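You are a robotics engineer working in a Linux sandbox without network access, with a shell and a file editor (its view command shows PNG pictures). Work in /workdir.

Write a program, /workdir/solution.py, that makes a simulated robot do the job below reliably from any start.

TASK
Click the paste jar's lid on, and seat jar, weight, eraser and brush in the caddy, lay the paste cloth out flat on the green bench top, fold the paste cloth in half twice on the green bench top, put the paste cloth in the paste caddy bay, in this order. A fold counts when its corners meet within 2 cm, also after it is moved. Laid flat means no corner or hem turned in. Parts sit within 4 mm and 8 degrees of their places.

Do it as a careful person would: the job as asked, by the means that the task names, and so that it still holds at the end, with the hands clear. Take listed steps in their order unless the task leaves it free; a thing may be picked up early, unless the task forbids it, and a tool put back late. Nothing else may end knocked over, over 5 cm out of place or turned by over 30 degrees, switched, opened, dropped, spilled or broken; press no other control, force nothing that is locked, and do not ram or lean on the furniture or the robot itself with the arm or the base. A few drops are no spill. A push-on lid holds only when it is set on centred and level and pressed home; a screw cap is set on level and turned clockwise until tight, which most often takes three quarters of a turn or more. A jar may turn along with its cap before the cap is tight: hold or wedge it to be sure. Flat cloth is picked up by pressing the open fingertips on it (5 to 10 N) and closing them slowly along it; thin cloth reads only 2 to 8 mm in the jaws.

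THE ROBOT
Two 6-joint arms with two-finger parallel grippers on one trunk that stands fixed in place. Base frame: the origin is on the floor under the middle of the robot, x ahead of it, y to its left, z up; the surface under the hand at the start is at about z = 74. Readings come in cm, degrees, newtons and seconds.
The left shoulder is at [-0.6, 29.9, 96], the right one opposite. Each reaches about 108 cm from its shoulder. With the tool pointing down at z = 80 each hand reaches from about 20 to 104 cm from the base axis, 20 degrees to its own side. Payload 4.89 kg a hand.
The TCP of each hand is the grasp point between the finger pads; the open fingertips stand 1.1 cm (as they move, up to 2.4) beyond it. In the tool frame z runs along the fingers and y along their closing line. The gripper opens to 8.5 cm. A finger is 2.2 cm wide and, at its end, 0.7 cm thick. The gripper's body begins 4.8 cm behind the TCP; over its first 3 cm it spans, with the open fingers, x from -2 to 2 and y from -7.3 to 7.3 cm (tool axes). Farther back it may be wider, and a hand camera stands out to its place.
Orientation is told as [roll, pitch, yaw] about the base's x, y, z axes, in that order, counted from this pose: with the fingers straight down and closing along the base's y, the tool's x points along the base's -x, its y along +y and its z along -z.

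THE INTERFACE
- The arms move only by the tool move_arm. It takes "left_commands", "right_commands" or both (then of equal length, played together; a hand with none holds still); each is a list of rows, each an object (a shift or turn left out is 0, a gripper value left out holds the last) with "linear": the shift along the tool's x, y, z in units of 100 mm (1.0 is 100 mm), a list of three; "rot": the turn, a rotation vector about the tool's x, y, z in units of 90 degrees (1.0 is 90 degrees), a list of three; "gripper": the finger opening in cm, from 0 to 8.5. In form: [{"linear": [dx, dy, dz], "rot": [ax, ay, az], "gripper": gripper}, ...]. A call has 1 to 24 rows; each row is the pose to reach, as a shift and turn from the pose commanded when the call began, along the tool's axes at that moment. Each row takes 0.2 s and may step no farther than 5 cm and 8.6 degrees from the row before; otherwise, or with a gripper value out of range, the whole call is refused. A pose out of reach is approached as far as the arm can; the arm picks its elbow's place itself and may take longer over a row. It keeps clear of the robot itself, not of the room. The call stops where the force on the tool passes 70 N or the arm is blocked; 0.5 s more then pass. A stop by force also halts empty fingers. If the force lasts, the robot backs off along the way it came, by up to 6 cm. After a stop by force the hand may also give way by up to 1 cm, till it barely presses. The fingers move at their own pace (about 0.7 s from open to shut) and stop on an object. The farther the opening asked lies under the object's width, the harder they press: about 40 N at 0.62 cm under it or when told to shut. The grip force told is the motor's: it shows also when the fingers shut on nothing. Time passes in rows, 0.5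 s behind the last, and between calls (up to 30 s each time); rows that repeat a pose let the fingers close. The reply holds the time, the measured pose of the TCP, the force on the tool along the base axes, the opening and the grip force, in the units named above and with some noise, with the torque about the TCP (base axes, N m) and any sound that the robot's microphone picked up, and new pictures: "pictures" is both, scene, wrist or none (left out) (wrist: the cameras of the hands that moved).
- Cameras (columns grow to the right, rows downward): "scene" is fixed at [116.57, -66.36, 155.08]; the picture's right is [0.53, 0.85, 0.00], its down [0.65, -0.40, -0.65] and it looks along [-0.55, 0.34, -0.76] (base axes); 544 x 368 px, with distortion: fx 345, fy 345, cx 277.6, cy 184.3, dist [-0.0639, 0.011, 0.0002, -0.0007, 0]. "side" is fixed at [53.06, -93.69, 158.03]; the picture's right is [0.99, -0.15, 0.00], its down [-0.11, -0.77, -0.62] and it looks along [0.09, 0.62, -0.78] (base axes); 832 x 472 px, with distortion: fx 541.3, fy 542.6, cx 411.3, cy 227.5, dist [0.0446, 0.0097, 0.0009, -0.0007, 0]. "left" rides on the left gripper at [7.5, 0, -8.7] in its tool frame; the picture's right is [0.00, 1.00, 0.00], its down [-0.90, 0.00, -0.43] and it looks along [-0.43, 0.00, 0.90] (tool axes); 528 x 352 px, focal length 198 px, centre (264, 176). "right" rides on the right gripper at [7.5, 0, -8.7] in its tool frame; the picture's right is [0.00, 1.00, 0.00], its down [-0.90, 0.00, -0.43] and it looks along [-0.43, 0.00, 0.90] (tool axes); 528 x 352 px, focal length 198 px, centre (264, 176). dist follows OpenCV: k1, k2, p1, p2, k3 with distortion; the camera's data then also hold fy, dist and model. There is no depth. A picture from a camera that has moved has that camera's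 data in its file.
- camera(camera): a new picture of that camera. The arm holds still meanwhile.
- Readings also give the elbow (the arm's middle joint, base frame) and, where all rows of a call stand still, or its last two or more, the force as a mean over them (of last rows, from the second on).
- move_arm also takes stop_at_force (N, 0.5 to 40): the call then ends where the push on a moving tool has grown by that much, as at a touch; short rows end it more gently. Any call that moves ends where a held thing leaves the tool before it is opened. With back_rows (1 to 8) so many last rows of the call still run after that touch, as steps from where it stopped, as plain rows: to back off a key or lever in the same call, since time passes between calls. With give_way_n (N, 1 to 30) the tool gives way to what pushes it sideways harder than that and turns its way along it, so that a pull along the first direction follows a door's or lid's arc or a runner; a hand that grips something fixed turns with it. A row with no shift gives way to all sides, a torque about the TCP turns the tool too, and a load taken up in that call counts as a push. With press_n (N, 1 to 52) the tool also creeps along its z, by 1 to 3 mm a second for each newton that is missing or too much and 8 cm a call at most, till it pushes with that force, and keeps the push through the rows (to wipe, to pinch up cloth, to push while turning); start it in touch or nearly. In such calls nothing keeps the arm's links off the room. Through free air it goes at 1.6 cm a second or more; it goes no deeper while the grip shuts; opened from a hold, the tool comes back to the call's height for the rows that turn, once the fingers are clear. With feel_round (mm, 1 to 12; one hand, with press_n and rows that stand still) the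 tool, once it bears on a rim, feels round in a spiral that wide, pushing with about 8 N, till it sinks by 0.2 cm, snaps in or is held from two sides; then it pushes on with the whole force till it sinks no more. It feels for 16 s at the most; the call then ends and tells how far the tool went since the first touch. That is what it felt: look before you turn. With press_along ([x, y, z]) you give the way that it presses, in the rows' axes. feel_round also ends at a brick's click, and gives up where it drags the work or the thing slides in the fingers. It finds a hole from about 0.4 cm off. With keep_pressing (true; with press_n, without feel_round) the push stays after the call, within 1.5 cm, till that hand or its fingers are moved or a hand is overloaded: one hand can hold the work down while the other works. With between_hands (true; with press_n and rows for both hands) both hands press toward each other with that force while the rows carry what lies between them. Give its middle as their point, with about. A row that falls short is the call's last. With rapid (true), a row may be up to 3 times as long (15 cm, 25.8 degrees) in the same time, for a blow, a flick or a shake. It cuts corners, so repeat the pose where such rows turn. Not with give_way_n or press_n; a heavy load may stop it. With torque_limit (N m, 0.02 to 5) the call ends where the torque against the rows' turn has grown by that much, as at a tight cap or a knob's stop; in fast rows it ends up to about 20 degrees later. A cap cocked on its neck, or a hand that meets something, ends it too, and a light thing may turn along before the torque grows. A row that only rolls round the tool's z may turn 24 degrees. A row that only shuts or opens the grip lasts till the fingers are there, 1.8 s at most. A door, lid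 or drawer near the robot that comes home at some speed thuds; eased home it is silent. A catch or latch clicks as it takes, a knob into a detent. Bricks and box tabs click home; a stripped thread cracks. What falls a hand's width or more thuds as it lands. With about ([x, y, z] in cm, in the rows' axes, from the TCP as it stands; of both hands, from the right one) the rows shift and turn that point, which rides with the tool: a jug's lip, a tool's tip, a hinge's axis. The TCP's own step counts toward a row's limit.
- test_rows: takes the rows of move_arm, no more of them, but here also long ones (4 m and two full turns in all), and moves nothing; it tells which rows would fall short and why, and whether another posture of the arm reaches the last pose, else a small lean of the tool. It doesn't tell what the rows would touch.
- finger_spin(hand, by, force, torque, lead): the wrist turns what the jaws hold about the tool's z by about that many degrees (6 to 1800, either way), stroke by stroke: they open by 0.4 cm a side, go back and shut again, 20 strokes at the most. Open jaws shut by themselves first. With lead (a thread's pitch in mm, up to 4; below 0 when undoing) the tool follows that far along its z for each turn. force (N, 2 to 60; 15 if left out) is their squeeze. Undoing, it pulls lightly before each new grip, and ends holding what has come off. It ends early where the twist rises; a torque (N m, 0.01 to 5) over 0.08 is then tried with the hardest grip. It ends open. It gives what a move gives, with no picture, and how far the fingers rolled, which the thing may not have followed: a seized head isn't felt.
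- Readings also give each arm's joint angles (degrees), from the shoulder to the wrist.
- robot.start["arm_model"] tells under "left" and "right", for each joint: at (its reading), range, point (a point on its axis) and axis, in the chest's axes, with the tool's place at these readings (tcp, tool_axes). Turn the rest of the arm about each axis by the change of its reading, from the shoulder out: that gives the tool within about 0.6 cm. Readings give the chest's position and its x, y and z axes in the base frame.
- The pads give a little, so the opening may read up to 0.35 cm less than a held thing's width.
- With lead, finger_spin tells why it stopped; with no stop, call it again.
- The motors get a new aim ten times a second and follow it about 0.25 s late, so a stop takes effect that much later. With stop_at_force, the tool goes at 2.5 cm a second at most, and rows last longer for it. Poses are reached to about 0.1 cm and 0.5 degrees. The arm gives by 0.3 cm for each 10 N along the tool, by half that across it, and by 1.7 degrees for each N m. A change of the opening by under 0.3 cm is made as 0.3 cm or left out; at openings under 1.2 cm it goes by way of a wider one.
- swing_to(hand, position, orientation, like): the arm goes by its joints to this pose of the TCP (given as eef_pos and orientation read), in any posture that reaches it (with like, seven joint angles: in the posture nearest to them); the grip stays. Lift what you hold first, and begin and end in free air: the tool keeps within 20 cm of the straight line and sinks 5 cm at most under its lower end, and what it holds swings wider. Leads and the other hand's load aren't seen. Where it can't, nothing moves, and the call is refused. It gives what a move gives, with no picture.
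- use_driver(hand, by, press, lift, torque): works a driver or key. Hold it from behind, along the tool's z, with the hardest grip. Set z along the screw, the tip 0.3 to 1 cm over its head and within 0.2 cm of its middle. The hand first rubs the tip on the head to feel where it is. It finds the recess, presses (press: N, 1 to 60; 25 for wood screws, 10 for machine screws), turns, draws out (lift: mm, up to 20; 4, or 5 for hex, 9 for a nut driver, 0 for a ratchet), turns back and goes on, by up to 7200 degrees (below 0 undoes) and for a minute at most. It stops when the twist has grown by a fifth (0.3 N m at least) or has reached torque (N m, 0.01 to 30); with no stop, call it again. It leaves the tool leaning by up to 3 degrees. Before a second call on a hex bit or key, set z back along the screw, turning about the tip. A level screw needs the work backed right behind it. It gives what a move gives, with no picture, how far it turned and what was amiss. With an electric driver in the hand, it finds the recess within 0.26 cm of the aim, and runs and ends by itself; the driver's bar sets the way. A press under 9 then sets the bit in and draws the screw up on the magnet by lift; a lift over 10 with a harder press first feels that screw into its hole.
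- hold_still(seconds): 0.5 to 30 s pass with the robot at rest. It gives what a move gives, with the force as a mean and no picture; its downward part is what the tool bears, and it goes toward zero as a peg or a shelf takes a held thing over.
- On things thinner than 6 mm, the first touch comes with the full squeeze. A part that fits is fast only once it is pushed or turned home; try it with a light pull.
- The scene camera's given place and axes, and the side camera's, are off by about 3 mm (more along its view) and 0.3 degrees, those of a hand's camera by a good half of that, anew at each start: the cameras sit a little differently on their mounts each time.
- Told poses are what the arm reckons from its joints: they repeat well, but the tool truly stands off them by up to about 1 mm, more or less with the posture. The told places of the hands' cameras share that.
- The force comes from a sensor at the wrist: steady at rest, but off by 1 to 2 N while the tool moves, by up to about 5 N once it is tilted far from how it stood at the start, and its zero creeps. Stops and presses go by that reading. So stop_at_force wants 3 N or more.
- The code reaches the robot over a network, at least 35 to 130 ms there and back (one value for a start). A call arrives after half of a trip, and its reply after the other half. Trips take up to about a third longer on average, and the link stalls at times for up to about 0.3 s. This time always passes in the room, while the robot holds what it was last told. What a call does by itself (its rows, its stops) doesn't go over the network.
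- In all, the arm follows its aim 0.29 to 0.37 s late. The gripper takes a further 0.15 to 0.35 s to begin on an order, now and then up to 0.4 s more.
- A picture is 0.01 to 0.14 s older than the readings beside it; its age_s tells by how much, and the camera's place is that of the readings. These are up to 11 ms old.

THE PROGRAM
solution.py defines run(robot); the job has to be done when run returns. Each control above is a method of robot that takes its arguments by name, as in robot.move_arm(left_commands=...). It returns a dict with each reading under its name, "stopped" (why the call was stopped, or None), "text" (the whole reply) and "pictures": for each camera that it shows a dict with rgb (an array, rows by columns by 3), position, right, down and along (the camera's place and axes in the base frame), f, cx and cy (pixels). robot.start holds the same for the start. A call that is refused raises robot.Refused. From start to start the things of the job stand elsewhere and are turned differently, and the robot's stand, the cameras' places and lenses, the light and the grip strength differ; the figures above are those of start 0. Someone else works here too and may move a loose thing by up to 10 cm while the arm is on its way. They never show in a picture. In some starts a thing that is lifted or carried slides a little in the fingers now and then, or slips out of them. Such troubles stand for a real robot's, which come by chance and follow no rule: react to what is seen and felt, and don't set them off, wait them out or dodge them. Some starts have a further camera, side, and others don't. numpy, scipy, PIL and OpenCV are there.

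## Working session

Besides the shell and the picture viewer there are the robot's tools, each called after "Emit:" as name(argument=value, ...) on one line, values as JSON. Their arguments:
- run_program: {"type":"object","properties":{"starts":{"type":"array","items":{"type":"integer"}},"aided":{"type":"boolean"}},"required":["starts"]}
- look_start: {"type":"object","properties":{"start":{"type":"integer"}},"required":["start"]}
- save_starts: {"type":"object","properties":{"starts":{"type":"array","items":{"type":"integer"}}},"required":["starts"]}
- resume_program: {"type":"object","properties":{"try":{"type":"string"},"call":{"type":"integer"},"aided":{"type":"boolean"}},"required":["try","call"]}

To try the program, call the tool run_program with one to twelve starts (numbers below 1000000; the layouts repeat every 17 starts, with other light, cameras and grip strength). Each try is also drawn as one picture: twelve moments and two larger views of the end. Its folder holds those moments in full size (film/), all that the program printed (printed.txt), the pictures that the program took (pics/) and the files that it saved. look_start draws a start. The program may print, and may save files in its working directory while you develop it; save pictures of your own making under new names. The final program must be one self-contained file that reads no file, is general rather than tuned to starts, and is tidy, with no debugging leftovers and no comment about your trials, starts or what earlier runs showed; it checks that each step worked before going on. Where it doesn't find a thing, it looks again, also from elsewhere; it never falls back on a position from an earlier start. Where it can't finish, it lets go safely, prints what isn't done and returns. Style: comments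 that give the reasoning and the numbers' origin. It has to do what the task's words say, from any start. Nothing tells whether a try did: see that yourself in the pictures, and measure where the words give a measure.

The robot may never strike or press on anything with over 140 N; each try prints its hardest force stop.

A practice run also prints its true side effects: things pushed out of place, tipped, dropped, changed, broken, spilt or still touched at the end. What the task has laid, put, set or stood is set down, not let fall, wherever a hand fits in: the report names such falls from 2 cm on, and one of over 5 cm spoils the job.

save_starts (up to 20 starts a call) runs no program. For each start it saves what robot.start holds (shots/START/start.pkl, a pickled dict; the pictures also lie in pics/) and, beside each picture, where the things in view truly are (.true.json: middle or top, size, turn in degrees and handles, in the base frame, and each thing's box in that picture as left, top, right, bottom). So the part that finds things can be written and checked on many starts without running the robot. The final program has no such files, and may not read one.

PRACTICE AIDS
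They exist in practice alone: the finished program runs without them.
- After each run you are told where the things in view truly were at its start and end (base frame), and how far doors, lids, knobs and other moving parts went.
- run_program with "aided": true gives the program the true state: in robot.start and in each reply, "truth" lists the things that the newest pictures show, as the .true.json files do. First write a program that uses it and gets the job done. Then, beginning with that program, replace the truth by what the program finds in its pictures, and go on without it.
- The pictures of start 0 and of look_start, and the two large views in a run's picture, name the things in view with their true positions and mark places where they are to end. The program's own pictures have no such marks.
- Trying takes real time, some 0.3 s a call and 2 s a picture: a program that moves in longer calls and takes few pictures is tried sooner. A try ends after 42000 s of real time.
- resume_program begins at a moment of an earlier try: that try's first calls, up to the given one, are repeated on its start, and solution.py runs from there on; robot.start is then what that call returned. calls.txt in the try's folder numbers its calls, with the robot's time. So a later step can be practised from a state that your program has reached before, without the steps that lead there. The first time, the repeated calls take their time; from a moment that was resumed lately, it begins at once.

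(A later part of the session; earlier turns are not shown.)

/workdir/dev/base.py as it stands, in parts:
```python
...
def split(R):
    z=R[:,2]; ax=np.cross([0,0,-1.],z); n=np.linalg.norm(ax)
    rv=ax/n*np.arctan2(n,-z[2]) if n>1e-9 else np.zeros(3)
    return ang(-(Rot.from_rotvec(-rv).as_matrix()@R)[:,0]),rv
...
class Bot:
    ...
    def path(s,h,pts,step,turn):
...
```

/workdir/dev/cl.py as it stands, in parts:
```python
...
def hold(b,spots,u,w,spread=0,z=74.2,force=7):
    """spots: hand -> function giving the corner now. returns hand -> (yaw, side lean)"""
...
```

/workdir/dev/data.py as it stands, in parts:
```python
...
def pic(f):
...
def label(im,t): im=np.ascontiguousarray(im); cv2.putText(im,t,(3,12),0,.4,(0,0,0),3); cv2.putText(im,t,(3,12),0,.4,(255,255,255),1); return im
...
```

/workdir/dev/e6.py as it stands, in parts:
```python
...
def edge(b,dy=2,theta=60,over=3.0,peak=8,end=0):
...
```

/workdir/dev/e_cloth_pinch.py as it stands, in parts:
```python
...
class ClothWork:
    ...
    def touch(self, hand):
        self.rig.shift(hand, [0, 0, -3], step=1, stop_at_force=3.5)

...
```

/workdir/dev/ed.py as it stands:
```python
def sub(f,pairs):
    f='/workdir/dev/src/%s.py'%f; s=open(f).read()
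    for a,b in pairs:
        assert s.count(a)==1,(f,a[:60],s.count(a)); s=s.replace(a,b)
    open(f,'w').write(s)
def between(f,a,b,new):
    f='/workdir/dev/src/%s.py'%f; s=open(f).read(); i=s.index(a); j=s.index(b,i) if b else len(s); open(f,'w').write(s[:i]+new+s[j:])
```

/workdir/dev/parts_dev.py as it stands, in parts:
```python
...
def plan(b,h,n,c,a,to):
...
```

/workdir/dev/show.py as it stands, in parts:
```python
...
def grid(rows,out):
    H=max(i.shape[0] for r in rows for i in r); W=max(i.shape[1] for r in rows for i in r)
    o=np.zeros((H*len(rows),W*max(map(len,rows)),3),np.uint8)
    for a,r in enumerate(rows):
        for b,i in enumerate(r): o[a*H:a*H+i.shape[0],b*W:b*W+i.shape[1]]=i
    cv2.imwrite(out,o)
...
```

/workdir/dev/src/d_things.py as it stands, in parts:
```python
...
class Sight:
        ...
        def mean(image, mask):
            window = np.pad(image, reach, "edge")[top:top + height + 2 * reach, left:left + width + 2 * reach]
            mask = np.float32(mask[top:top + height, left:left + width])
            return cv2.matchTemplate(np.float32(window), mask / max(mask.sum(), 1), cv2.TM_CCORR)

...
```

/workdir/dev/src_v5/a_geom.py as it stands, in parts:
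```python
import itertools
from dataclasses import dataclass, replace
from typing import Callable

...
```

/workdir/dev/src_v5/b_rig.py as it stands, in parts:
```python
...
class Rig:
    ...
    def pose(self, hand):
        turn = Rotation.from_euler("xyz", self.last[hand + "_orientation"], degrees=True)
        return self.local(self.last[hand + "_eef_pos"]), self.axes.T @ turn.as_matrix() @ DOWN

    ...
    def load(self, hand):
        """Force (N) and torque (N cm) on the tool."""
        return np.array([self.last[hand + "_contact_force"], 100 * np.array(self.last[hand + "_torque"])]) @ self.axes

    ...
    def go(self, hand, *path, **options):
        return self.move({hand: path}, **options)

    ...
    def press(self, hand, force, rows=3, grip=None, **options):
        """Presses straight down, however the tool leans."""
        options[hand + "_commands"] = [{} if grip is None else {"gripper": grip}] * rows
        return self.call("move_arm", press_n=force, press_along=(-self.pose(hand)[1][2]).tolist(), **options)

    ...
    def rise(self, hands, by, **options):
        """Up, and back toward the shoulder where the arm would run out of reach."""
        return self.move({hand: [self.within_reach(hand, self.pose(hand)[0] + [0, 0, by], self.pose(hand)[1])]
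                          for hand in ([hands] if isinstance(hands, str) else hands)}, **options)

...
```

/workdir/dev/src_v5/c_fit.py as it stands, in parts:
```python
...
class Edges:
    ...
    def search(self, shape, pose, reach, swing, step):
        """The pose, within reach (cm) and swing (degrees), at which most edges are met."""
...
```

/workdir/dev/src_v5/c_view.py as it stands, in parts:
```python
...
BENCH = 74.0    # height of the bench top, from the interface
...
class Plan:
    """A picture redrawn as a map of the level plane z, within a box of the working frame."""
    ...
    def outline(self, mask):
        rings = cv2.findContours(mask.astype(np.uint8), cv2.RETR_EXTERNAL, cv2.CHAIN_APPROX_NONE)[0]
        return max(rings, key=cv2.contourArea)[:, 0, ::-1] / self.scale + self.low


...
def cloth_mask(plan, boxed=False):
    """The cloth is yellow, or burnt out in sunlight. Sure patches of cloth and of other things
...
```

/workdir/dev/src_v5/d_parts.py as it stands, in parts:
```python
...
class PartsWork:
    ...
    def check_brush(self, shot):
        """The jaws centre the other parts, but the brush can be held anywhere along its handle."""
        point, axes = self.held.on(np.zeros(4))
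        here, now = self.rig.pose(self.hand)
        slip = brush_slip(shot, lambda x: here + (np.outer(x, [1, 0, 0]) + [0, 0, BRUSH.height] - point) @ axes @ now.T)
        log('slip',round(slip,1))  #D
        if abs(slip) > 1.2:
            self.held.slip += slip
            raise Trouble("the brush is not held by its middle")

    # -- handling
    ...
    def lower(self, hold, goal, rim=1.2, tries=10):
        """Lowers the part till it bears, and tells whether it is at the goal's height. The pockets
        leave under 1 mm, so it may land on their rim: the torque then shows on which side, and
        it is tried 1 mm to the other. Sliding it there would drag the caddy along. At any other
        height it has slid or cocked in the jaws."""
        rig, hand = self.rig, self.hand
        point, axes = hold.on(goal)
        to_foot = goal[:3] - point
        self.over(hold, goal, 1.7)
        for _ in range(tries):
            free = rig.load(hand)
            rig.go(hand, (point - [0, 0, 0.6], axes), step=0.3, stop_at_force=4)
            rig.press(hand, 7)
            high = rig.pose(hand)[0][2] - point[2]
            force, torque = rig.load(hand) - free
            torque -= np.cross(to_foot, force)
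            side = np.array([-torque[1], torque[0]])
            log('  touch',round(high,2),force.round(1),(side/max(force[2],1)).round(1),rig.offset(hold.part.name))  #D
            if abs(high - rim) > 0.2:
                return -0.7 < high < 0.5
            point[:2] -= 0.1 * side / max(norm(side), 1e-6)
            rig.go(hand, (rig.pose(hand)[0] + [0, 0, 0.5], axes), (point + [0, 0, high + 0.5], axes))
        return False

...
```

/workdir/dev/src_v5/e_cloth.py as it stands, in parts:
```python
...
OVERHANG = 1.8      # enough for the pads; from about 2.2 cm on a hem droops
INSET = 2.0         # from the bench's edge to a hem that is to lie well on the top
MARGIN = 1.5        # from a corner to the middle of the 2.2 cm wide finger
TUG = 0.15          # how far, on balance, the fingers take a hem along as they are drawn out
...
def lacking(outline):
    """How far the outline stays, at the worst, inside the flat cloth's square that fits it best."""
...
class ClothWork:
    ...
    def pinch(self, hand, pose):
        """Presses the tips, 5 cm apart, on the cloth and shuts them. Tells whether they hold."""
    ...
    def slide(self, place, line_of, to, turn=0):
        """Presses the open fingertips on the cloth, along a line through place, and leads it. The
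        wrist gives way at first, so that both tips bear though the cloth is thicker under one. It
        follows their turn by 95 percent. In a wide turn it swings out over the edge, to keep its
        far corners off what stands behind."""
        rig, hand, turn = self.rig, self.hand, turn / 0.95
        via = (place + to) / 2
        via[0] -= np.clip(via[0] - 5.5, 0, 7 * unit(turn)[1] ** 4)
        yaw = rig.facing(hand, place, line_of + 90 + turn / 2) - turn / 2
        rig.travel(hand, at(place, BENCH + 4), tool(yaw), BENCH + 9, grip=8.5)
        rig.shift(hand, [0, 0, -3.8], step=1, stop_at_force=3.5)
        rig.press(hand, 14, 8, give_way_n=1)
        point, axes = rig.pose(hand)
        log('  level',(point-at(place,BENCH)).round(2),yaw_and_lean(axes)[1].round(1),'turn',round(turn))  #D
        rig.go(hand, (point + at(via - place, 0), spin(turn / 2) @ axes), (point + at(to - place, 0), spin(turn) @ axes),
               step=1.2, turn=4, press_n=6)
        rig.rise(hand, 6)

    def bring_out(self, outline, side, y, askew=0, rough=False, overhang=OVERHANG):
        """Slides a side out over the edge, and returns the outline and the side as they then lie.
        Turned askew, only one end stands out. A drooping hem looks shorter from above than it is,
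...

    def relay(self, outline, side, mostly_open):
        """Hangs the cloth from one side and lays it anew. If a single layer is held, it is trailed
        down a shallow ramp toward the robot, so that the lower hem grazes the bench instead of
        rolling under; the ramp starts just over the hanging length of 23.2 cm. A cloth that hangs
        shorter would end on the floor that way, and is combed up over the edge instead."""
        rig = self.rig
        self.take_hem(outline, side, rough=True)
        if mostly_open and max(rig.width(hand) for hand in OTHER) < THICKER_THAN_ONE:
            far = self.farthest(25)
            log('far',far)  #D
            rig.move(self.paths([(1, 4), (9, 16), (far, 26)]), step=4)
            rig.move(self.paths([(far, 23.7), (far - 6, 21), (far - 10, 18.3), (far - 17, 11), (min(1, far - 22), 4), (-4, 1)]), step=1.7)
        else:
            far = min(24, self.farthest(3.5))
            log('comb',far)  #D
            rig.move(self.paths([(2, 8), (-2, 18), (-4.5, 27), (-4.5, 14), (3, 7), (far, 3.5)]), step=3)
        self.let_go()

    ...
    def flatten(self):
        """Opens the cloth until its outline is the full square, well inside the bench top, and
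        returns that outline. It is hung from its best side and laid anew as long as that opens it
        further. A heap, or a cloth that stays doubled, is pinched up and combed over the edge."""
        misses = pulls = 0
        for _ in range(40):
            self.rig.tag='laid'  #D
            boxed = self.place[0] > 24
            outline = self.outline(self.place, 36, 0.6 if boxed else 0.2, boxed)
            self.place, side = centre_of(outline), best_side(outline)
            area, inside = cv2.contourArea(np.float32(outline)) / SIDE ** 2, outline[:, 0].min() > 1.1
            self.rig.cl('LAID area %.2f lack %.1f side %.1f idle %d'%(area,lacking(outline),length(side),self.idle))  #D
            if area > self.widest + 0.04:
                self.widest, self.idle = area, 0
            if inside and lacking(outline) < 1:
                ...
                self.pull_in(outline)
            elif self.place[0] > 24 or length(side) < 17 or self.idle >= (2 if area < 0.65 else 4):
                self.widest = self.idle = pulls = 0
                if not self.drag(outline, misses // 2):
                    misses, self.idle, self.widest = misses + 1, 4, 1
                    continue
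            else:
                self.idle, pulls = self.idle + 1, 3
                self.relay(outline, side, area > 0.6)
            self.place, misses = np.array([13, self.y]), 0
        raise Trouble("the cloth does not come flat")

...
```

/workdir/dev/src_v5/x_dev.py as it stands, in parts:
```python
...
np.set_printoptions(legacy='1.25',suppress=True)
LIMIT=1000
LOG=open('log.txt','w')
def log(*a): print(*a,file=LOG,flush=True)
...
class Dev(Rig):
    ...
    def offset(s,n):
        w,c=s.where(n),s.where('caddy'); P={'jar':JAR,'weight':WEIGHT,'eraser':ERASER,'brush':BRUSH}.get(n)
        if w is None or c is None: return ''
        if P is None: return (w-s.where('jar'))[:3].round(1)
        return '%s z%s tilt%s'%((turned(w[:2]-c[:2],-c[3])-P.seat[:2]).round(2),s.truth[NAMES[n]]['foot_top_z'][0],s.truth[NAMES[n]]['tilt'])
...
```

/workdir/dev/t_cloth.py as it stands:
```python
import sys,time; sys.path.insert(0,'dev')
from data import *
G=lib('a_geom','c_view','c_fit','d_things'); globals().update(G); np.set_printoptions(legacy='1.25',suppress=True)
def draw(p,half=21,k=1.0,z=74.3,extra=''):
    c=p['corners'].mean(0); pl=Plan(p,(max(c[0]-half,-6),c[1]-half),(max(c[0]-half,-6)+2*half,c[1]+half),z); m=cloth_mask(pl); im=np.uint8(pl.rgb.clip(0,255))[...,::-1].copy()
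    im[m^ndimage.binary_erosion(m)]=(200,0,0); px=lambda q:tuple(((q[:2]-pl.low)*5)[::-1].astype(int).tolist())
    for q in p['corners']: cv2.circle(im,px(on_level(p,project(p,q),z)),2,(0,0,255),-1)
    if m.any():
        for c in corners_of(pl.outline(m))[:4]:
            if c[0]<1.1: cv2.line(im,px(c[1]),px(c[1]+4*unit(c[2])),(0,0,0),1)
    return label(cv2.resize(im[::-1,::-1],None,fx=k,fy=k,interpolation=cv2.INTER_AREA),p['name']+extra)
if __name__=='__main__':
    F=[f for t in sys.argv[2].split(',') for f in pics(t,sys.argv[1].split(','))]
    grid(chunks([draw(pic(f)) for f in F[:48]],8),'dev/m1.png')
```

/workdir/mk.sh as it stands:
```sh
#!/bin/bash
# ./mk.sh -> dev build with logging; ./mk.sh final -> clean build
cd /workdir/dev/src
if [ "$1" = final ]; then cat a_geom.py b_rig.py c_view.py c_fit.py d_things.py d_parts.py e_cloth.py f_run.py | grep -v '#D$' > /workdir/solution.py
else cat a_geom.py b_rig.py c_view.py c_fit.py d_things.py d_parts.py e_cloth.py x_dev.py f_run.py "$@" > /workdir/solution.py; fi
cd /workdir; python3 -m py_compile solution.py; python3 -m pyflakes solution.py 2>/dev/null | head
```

View /workdir/runs/032_start421/film.png

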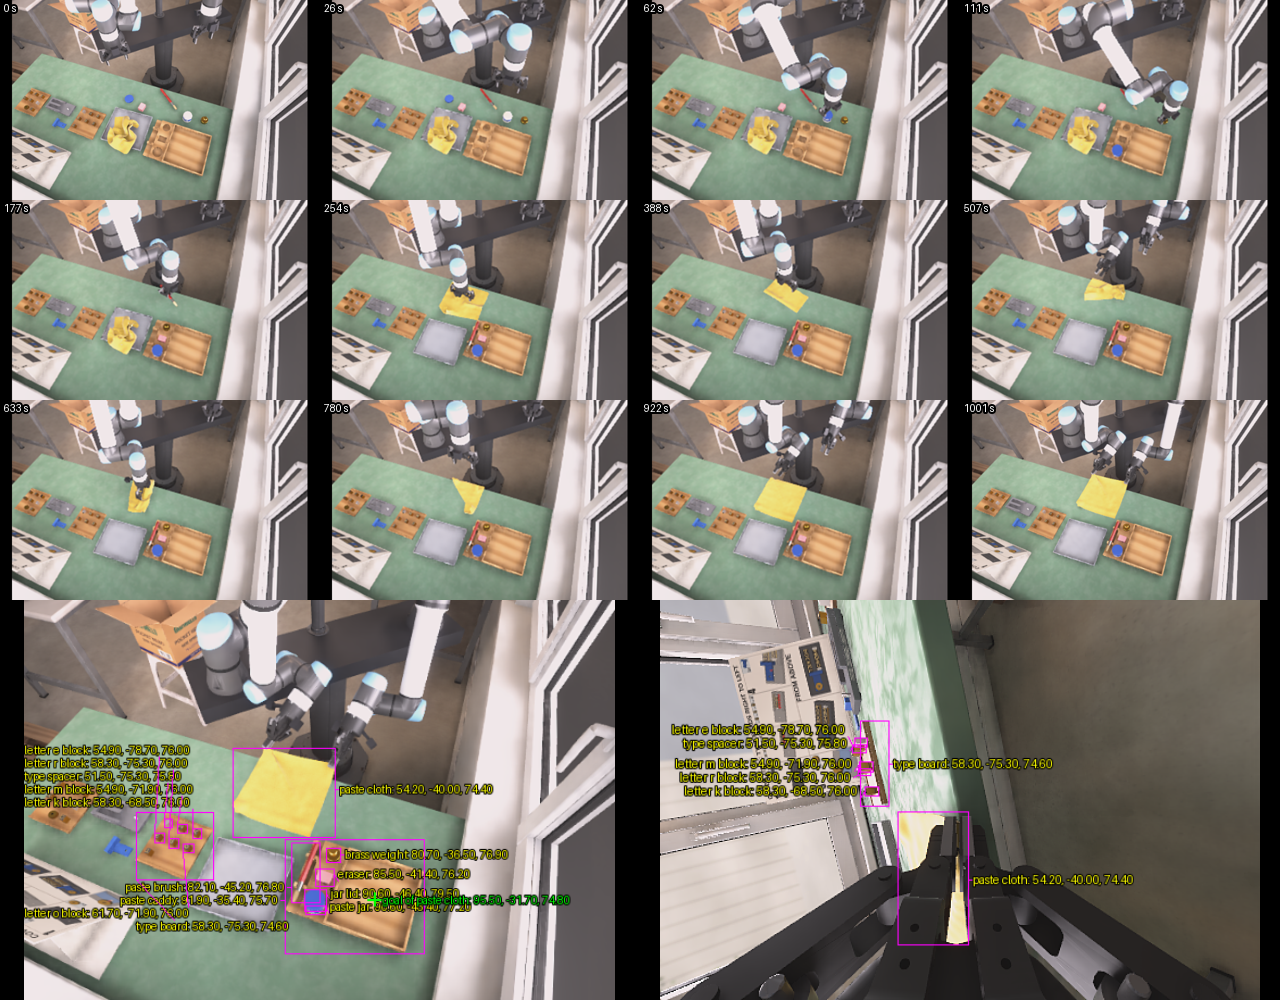

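```bash
cd /workdir; grep "^LAID" runs/032_start421/log.txt | tail -5 | cut -c1-170; cat > /tmp/v.py <<'EOF'
import sys; sys.path.insert(0,'dev')
from t_cloth import *
import glob
ims=[]
for f in sorted(glob.glob('runs/032_start421/p*laid*'))[-6:]:
    p=pic(f); plan=Plan(p,(-6,-55),(32,-15),BENCH+0.2,scale=5); m=cloth_mask(plan); o=plan.outline(m)
    l=lacking(o)
    if l>1.6: continue
    im=cv2.resize(np.uint8(np.clip(plan.rgb,0,255))[...,::-1],None,fx=2,fy=2)
    for q in o[::3]: u=((q-plan.low)*10).astype(int); im[u[0],u[1]]=(255,0,255)
    ims.append(label(im,'%s %.1f'%(f[-13:],l)))
grid([ims[-3:]],'dev/m1.png')
EOF
python3 /tmp/v.py; for s in 420 431 423; do echo == $s; grep -B4 -A2 "TROUBLE the \(lid\|weight\)" runs/032_start$s/log.txt | cut -c1-130; done
```

```text
LAID area 0.94 lack 1.4 side 25.9 idle 1 | [[1.2 -25.8 0.1] [26.6 -27.9 0.4] [25.3 -46.7 0.8] [-0.2 -44.8 0.1]] 0.88 0.8
LAID area 0.85 lack 2.9 side 25.2 idle 1 | [[20.9 -23.4 0.2] [17.9 -47.2 0.1] [-2.0 -47.6 -5.0] [-0.7 -22.7 -4.7]] 0.83 1.0
LAID area 1.06 lack 1.2 side 25.4 idle 1 | [[27.8 -23.0 0.2] [24.9 -46.9 0.1] [1.3 -47.4 0.1] [2.3 -22.1 0.1]] 0.99 1.1
LAID area 0.86 lack 2.8 side 25.4 idle 1 | [[20.6 -22.4 0.2] [18.3 -46.4 0.1] [-1.7 -47.6 -4.7] [-0.6 -22.5 -4.8]] 0.83 1.0
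LAID area 1.07 lack 1.1 side 25.6 idle 1 | [[27.9 -22.7 0.2] [25.6 -46.6 0.1] [1.9 -47.9 0.1] [2.3 -22.5 0.1]] 1.0 1.0
== 420
cam right [-0.13  0.09 -0.16 -0.02 -0.11 -0.04]
frame [ 0.11 -0.12] 0.16 [-83.  -2.] [-24. -61.]
saw lid q0.86 [-0.15 -0.02] 
took lid 0.0 hold 45 0 2
TROUBLE the lid was missed
saw lid q0.91 [-0.05  0.01] 
took lid 5.16 hold 45 0 2
--
saw weight q0.91 [-0.07  0.04] 
took weight 4.0 hold 45 0 -1
saw caddy q0.76 [-0.12  0.04] -0.2
  touch 0.6 [2.7 0.3 0.2] [ 0.1 -1. ] [-0.12  0.04] z75.4 tilt0
TROUBLE the weight did not go into its place
postures [0.94, 0.7] [-17.52  -1.23] z74.0 tilt0
saw weight q0.90 [-0.02  0.08] 
== 431
  touch -0.02 [-1.  -0.6  6.5] [ 0.4 -1.1] [0.06 0.04] z74.8 tilt0
SET jar [0.06 0.04] z74.8 tilt0
saw weight q0.93 [0.06 0.05] 
took weight 0.0 hold 60 0 -11
TROUBLE the weight was missed
saw weight q0.91 [0.03 0.03] 
took weight 3.96 hold 45 0 4
== 423Traceback (most recent call last):
  File "/tmp/v.py", line 7, in <module>
    l=lacking(o)
      ^^^^^^^
NameError: name 'lacking' is not defined
```

View /workdir/dev/m1.png

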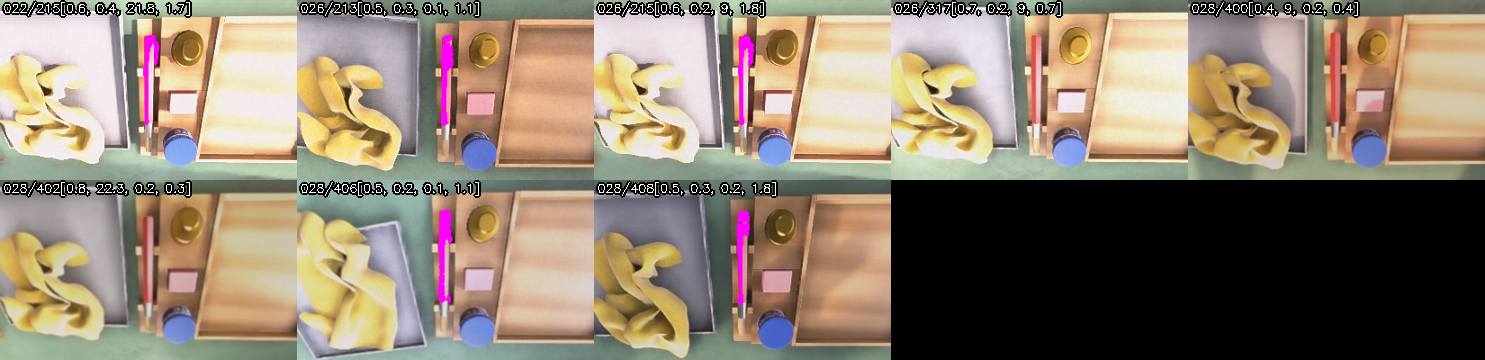

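```bash
cd /workdir; head -8 dev/t_cloth.py; sed -i "s/^import glob/import glob; exec(open('dev\/src\/e_cloth.py').read())/" /tmp/v.py; python3 /tmp/v.py
```

```text
import sys,time; sys.path.insert(0,'dev')
from data import *
G=lib('a_geom','c_view','c_fit','d_things'); globals().update(G); np.set_printoptions(legacy='1.25',suppress=True)
def draw(p,half=21,k=1.0,z=74.3,extra=''):
    c=p['corners'].mean(0); pl=Plan(p,(max(c[0]-half,-6),c[1]-half),(max(c[0]-half,-6)+2*half,c[1]+half),z); m=cloth_mask(pl); im=np.uint8(pl.rgb.clip(0,255))[...,::-1].copy()
    im[m^ndimage.binary_erosion(m)]=(200,0,0); px=lambda q:tuple(((q[:2]-pl.low)*5)[::-1].astype(int).tolist())
    for q in p['corners']: cv2.circle(im,px(on_level(p,project(p,q),z)),2,(0,0,255),-1)
    if m.any():
```

View /workdir/dev/m1.png

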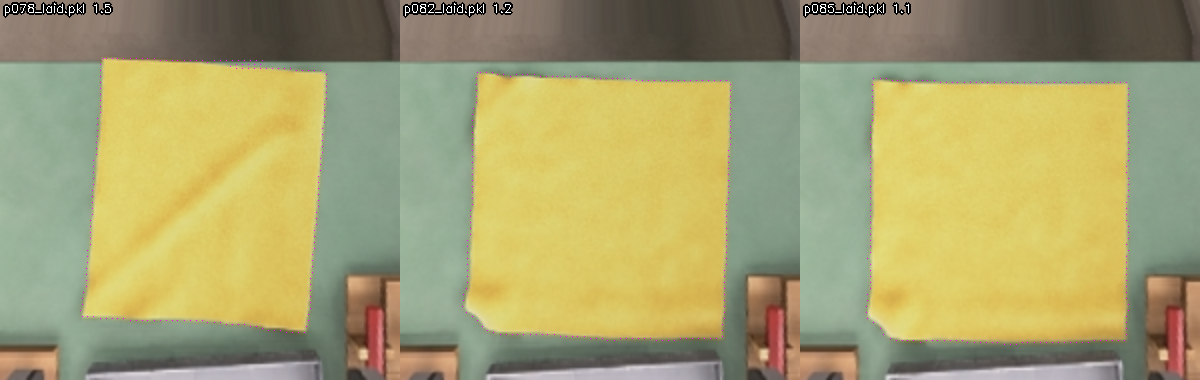

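```bash
cd /workdir; cat > /tmp/e.py <<'EOF'
import sys; sys.path.insert(0,'dev')
from ed import *
sub('a_geom',[('import itertools\n','import itertools\nfrom contextlib import suppress\n')])
sub('e_cloth',[('''               step=1.2, turn=4, press_n=6)
        rig.rise(hand, 6)
''','''               step=1.2, turn=4, press_n=6)
        with suppress(Trouble):     # the robot may take the lifting off for the loss of a held thing
            rig.rise(hand, 3)
        rig.rise(hand, BENCH + 7.3 - rig.pose(hand)[0][2])
'''),
('''        for _ in range(40):
            self.rig.tag='laid'  #D''','''        while self.rig.last["time"] < PATIENCE:
            self.rig.tag='laid'  #D'''),
('''self.relay(outline, side, area > 0.6)''','''self.relay(outline, side, area > 0.6 and self.idle % 2)'''),
('''    def relay(self, outline, side, mostly_open):''','''    def relay(self, outline, side, trail):'''),
('''        if mostly_open and max(''','''        if trail and max('''),
('''        """Hangs the cloth from one side and lays it anew. If a single layer is held, it is trailed
        down a shallow ramp toward the robot, so that the lower hem grazes the bench instead of
        rolling under; the ramp starts just over the hanging length of 23.2 cm. A cloth that hangs
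        shorter would end on the floor that way, and is combed up over the edge instead."""''',
'''        """Hangs the cloth from one side and lays it anew, combed up over the edge or else trailed
        down a shallow ramp toward the robot, on which the lower hem grazes the bench instead of
        rolling under. The ramp starts just over the hanging length of 23.2 cm, and so is only for
        a single layer: a cloth that hangs shorter would end on the floor."""'''),
('''returns that outline. It is hung from its best side and laid anew as long as that opens it
        further. A heap, or a cloth that stays doubled, is pinched up and combed over the edge."""''',
'''returns that outline. It is hung from its best side and laid anew as long as that opens it
        further; where trailing gains nothing, combing takes turns with it. A heap, or a cloth that
        stays doubled, is pinched up and dragged over the edge."""'''),
('''INSET = 2.0         # from the bench's edge to a hem that is to lie well on the top
''','''PATIENCE = 3000     # seconds after which the cloth is given up: five times what the job needs
'''),
])
sub('d_parts',[('''            rig.press(hand, 7)
            high =''','''            for _ in range(3):      # a brush with the pocket's wall also ends that move
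                rig.press(hand, 7)
                if (rig.load(hand) - free)[0, 2] > 3:
                    break
            high =''')])
sub('x_dev',[('LIMIT=1000','LIMIT=1200')])
EOF
grep -n INSET dev/src/*.py; python3 /tmp/e.py; sed -i 's/# a brush with the pocket.s wall also ends that move/# grazing the pocket'"'"'s wall also ends that move/' dev/src/d_parts.py; grep -h "touch" runs/032_*/log.txt | awk '{print $2}' | sort -n | uniq -c | tr '\n' ' '; echo; grep -h -B3 "SET brush" runs/032_*/log.txt | grep touch | cut -c1-100; grep -h "^FINAL" runs/032_*/log.txt | sed 's/z7[0-9.]* //g' | cut -c1-200
```

```text
dev/src/e_cloth.py:5:INSET = 2.0         # from the bench's edge to a hem that is to lie well on the top
      1 -0.31       1 -0.07       1 -0.05       2 -0.04       1 -0.03       3 -0.02       5 -0.01       1 -0.0       1 0.0       5 0.01       2 0.02       8 0.03       5 0.04       6 0.05       1 0.07       4 0.08       1 0.11       1 0.12       1 0.13       1 0.14       1 0.16       1 0.17       1 0.18       3 0.19       2 0.22       1 0.3       1 0.35       1 0.6       1 1.16       1 1.17       1 1.19 
  touch 0.01 [-1.8 -1.1  6.5] [2.4 0.6] [-0.42  0.15] z76.2 tilt0
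  touch -0.31 [-2.6 -1.2  8. ] [ 2.2 -0. ] [-0.14  0.15] z75.8 tilt32
  touch 0.04 [-0.3 -1.1  6.2] [-4.8  0.1] [0.07 0.08] z76.2 tilt0
  touch 0.05 [-1.6 -0.3  8.1] [-0.7 -1.5] [-0.28  0.01] z76.2 tilt0
  touch -0.03 [-1.6  0.2  8. ] [-2.4  0.2] [ 0. -0.] z76.1 tilt5
  touch -0.07 [-0.9 -1.2  5.8] [2.5 1.1] [0.07 0.08] z76.2 tilt0
  touch 0.04 [0.6 0.4 5.8] [-4.1 -0.8] [-0.14  0.01] z76.2 tilt0
  touch -0.05 [-1.  0.  6.] [0.3 1.2] [-0.1  0. ] z76.1 tilt8
  touch 0.01 [-2.3  0.3  7.8] [-0.9  0.2] [-0.1  0.1] z76.2 tilt0
  touch 0.03 [-2.2  0.2  9.4] [-0.   0.6] [-0.2  0.1] z76.2 tilt0
  touch -0.0 [-1.1 -0.9  5.7] [3.1 0.3] [-0.14  0.15] z76.2 tilt0
  touch -0.01 [-1.4 -2.   8.7] [-3.3  2.1] [-0.07 -0.06] z76.2 tilt0
  touch -0.01 [-2.6  1.6  7.8] [ 1.8 -1.3] [-0.21  0.08] z76.2 tilt0
FINAL ('jar', 0.8, '[-0.08  0.18] tilt0') ('weight', 0.93, '[-0.19  0.11] tilt0') ('eraser', 1.0, '[-0.15  0.11] tilt0') ('brush', 0.51, '[-0.14  0.01] tilt60')
FINAL ('jar', 0.8, '[0.06 0.04] tilt0') ('weight', 0.91, '[0.02 0.04] tilt0') ('eraser', 0.91, '[-0.01 -0.03] tilt0') ('brush', 0.74, '[-0.28  0.01] tilt0')
FINAL ('jar', 0.81, '[0.   0.07] tilt0') ('weight', 0.96, '[ 0.06 -0.03] tilt0') ('eraser', 0.95, '[ 0.07 -0.03] tilt0') ('brush', 0.77, '[-0.1  0.1] tilt0')
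FINAL ('jar', 0.86, '[-0.01  0.11] tilt0') ('weight', 0.96, '[0.02 0.18] tilt0') ('eraser', 0.95, '[0.06 0.04] tilt0') ('brush', 0.76, '[0.07 0.08] tilt0')
FINAL ('jar', 0.82, '[0.06 0.04] tilt0') ('weight', 0.93, '[0.02 0.04] tilt0') ('eraser', 0.96, '[-0.01 -0.03] tilt0') ('brush', 0.65, '[-0.21 -0.06] tilt0')
FINAL ('jar', 0.86, '[-0.1   0.07] tilt0') ('weight', 0.97, '[ 0.06 -0.03] tilt0') ('eraser', 0.93, '[-0.03 -0.03] tilt0') ('brush', 0.64, '[-0.1  0. ] tilt6')
FINAL ('jar', 0.81, '[-0.    0.07] tilt0') ('weight', 0.99, '[-0.04  0.07] tilt0') ('eraser', 0.92, '[0.07 0.07] tilt0') ('brush', 0.74, '[-0.1  0.1] tilt0')
FINAL ('jar', 0.83, '[-0.    0.07] tilt0') ('weight', 0.97, '[0.06 0.07] tilt0') ('eraser', 0.91, '[-0.03  0.17] tilt0') ('brush', 0.75, '[-0.2  0.1] tilt0')
FINAL ('jar', 0.83, '[0.06 0.04] tilt0') ('weight', 0.94, '[-0.05  0.11] tilt0') ('eraser', 0.96, '[-0.01  0.25] tilt0') ('brush', 0.52, '[-0.14  0.15] tilt0')
FINAL ('jar', 0.82, '[-0.01  0.11] tilt0') ('weight', 0.98, '[-0.12  0.04] tilt0') ('eraser', 0.97, '[-0.01 -0.03] tilt0') ('brush', 0.75, '[-0.07 -0.06] tilt0')
FINAL ('jar', 0.78, '[-0.01  0.11] tilt0') ('weight', 0.91, '[-0.12  0.04] tilt0') ('eraser', 0.97, '[-0.08  0.04] tilt0') ('brush', 0.74, '[-0.21  0.08] tilt0')
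```

```bash
cd /workdir; grep -A9 "took brush" runs/032_start420/log.txt | cut -c1-130 | head -14; grep -h "^SET brush" runs/02[1-8]_*/log.txt runs/03[12]_*/log.txt | awk '{print $NF}' | sort | uniq -c | tr '\n' ' '; echo; grep -h -B4 "^SET brush" runs/02[68]_*/log.txt runs/032_*/log.txt | grep "touch\|SET brush" | cut -c1-80 | awk '{printf "%s%s", $0, (/SET/?"\n":" | ")}' | sed 's/  */ /g; s/touch//g; s/SET brush/=>/' | cut -c1-150 | grep -v "tilt0 | =>.*tilt0$"; python3 - <<'EOF'
import sys; sys.path.insert(0,'dev')
from t_cloth import *
import glob,json
ims=[]
for g in ['runs/032_start420/p*set_brush*','runs/032_start422/p*set_brush*','runs/032_start420/p*caddy_brush*','runs/032_start420/p*close_brush*']:
    for f in sorted(glob.glob(g))[-1:]:
        p=pic(f); ims.append(cv2.resize(p['rgb'][20:260,150:390,::-1].copy(),None,fx=1.4,fy=1.4))
grid([ims],'dev/m1.png'); print(p['truth']['paste brush'])
EOF
```

```text
took brush 1.48 hold 127 0 0
slip -0.4
saw caddy q0.67 [-0.09  0.11] -0.4
  touch 0.01 [-1.8 -1.1  6.5] [2.4 0.6] [-0.42  0.15] z76.2 tilt0
SET brush [-0.42  0.15] z76.2 tilt0
saw brush q0.00 [-0.09  0.14] -0.4
took brush 1.52 hold 0 0 0
slip -0.2
saw caddy q0.63 [-0.14  0.12] -0.4
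  touch -0.31 [-2.6 -1.2  8. ] [ 2.2 -0. ] [-0.14  0.15] z75.8 tilt32
SET brush [-0.14  0.01] z75.9 tilt60
saw brush q0.00 [-0.15  0.16] 0.6
saw tray q0.44 [-0.26 -0.09] -1.1
tray t 271.2 right [ 21.4 -28.9  77.3] 91 [0. 1.] F [0.6, 0.4, 0.9] w 0.32
     52 tilt0       1 tilt10       2 tilt120       1 tilt180       1 tilt28       1 tilt6       2 tilt60       1 tilt7 
  -0.14 [-1.4 0.4 6.9] [ 0.1 -0.3] [0.1 0. ] z76.0 tilt11 | => [0.1 0.1] z76.2 tilt0
  0.15 [0.5 2.7 0.8] [-4.3 -5. ] [-0.1 0.1] z76.2 tilt1 | => [-0.1 -0. ] z76.2 tilt0
  -0.05 [-1.9 -1.5 9.8] [-1.7 -0.3] [-0.41 -0.06] z76.0 tilt11 | => [-0.4 0.08] z76.2 tilt0
  -0.04 [-2.5 -0.1 7.5] [-3. 0.5] [-0.19 0.01] z76.1 tilt7 | => [-0.26 0.08] z76.2 tilt0
  -0.31 [-2.6 -1.2 8. ] [ 2.2 -0. ] [-0.14 0.15] z75.8 tilt32 | => [-0.14 0.01] z75.9 tilt60
  -0.03 [-1.6 0.2 8. ] [-2.4 0.2] [ 0. -0.] z76.1 tilt5 | => [-0.1 0.1] z76.2 tilt0
  -0.05 [-1. 0. 6.] [0.3 1.2] [-0.1 0. ] z76.1 tilt8 | => [-0.1 0. ] z76.1 tilt6
{'name': 'paste brush', 'centre': [78.3, -19.6, 74.6], 'size': [1.5, 17.0, 1.3], 'yaw': -8.0, 'tilt': 0, 'foot_top_z': [74.0, 75.3]}
```

View /workdir/dev/m1.png

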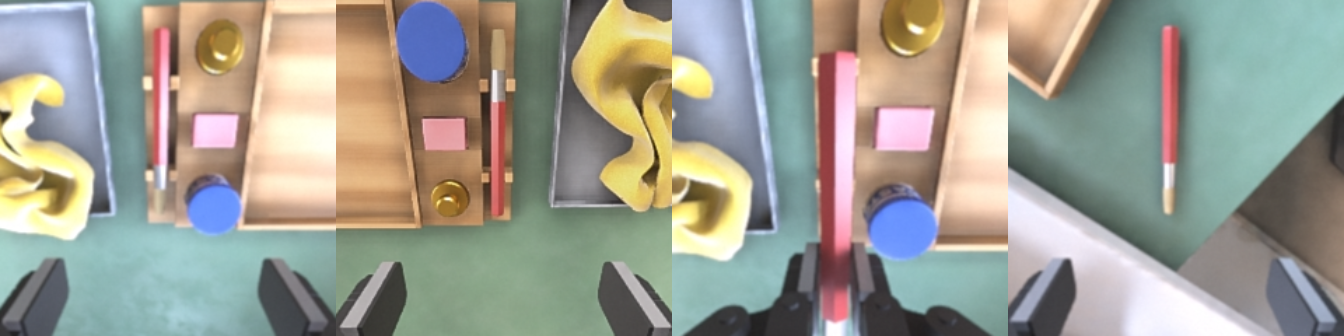

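```bash
cd /workdir; python3 - <<'EOF'
import glob,re,numpy as np
R=[]
for f in sorted(glob.glob('runs/02[268]_*/log.txt')+glob.glob('runs/032_*/log.txt')):
    t=open(f).read()
    m=re.search(r'saw brush q\S+ \[\s*(\S+)\s+(\S+?)\s*\].*\ntook brush (\S+) hold (\S+) (\S+) .*\nslip (\S+)\nsaw caddy q\S+ \[\s*(\S+)\s+(\S+?)\s*\].*\n(?:  touch.*\n)+SET brush \[\s*(\S+)\s+(\S+?)\s*\].*\nsaw brush q\S+ \[\s*(\S+)',t)
    if m: R.append([float(x) for x in m.groups()]+[int(f.split('start')[1][:3])%17])
R=np.array(R); np.set_printoptions(suppress=True,precision=2,linewidth=150)
print(len(R),'x off mean/sd',R[:,8].mean().round(2),R[:,8].std().round(2),'y',R[:,9].mean().round(2),R[:,9].std().round(2),'slip',R[:,5].mean().round(2),R[:,5].std().round(2),'caddy err',R[:,6].mean().round(2),R[:,7].mean().round(2),'check err',R[:,10].mean().round(2),R[:,10].std().round(2))
print('corr slip',np.corrcoef(R[:,5],R[:,8])[0,1].round(2),'corr caddy',np.corrcoef(R[:,6],R[:,8])[0,1].round(2))
sk=~np.isin(R[:,11],[1,2,3,10,11,15]); print('skew',R[sk,8:10].mean(0),R[sk,8:10].std(0),'square',R[~sk,8:10].mean(0),R[~sk,8:10].std(0)); print(np.sort(R[:,8]))
EOF
python3 - <<'EOF'
import json,glob,numpy as np
d=json.load(open(glob.glob('/workdir/start0/pics/000_scene.json')[0])); print(list(d)[:20])
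EOF
grep -rn "goal\|place" start0/pics/*.json | head -5 | cut -c1-200
```

```text
46 x off mean/sd -0.07 0.16 y 0.05 0.06 slip -0.11 0.17 caddy err 0.0 0.02 check err 0.03 0.09
corr slip 0.68 corr caddy 0.33
skew [-0.08  0.06] [0.17 0.06] square [-0.05  0.05] [0.15 0.05]
[-0.42 -0.4  -0.3  -0.28 -0.28 -0.21 -0.21 -0.21 -0.21 -0.2  -0.2  -0.2  -0.14 -0.14 -0.14 -0.14 -0.14 -0.14 -0.14 -0.14 -0.1  -0.1  -0.1  -0.1
 -0.1  -0.1  -0.07  0.    0.   -0.   -0.    0.    0.    0.07  0.07  0.07  0.07  0.07  0.07  0.1   0.1   0.2   0.21  0.21  0.28  0.3 ]
['position', 'right', 'down', 'along', 'f', 'cx', 'cy', 'fy', 'dist', 'model', 'age_s']
```

```bash
cd /workdir; cat > /tmp/e.py <<'EOF'
import sys; sys.path.insert(0,'dev')
from ed import *
sub('d_parts',[('''        if abs(slip) > 1.2:
            self.held.slip += slip
''','''        self.held.slip += slip
        if abs(slip) > 1.2:
'''),
('''            rig.go(hand, (point - [0, 0, 0.6], axes), step=0.3, stop_at_force=4)
''','''            rig.go(hand, (point - [0, 0, 0.1], axes), step=0.3, stop_at_force=4)
            log('  down',round(rig.pose(hand)[0][2] - point[2],2),(rig.load(hand)-free)[0].round(1),rig.offset(hold.part.name))  #D
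            if rig.pose(hand)[0][2] - point[2] < 0.15:
                return True     # without a press, which could roll the brush's six-sided handle
'''),
('''                return -0.7 < high < 0.5
''','''                return high < 0.5
''')])
EOF
python3 /tmp/e.py; ./mk.sh; python3 dev/dry.py 0 1 2>&1 | grep -v "|" | tail -4; rm -rf dev/src_v6; cp -r dev/src dev/src_v6; cat > dev/sum.sh <<'EOF'
#!/bin/bash
# dev/sum.sh RUN : one line a start
for d in /workdir/runs/$1_start*; do echo -n "${d##*start}: "; grep -h "^LAID\|^FOLD\|^BAY\|TROUBLE\|ABORT\|^END\|^comb\|^far\|^pinch\|Error" $d/log.txt | sed -E -e 's/^LAID area (\S+) lack (\S+) side \S+ idle \S+.*/\1\/\2/' -e 's/^pinch.* w /P/' -e 's/^comb.*/C/; s/^far.*/T/' -e 's/^FOLD1 (\[[^]]*\]).*/F1\1/' -e 's/^FOLD2 \[[^]]*\] \| (\S+).*/F2=\1/' -e 's/^BAY.*\| (\S+).*/BAY=\1/' -e 's/^END (\S+).*/end \1/' -e 's/^TROUBLE stopped in row.*hand\): /!/; s/^TROUBLE /!/' | cut -c1-60 | tr '\n' ' '; grep -h "^FINAL" $d/log.txt | python3 -c "
import sys,re
t=sys.stdin.read(); o=[(float(a)**2+float(b)**2)**.5 for a,b in re.findall(r'\[\s*(-?[\d.]+)\s+(-?[\d.]+)\s*\]',t)]
print('parts %.2f tilt %s'%(max(o),max(map(int,re.findall(r'tilt(\d+)',t)))) if o else '')"; done
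EOF
chmod +x dev/sum.sh; dev/sum.sh 032 | head -2
```

```text
0 [-84.  -0.] [-25. -60.] time 439 calls 312 pics 66
   out left gap -7.5 [-6.0, -44.0, 86.0] ('body', 'upper')
   fold1 left gap -11.8 [0.0, -23.0, 89.0] ('body', 'w2')
1 [-53.   1.] [-52. -83.] time 439 calls 384 pics 66
420: !the lid was missed !the weight did not go into its place 0.39/8.7 P0.24 0.95/2.1 T 0.86/2.2 1.07/0.3 F1[13.  25.8] F2=1.5 BAY=1.6 end 564.7 parts 0.22 tilt 60
421: 0.42/8.1 P0.29 0.87/4.8 T 0.86/2.4 1.06/0.4 F1[13.1 26. ] F2=1.0 !the held thing left the tool 0.28/8.8 P0.36 0.46/10.9 C 0.62/8.5 C 0.56/7.2 C 0.61/7.6 P0.25 0.46/16.8 C 0.94/1.4 T 0.85/2.9 1.06/1.2 T 0.86/2.8 1.07/1.1 T     if s.last['time']>LIMIT: raise RuntimeError('dev time li RuntimeError: dev time limit     if s.last['time']>LIMIT: raise RuntimeError('dev time li RuntimeError: dev time limit     if s.last['time']>LIMIT: raise RuntimeError('dev time li RuntimeError: dev time limit end 1000.5 
```

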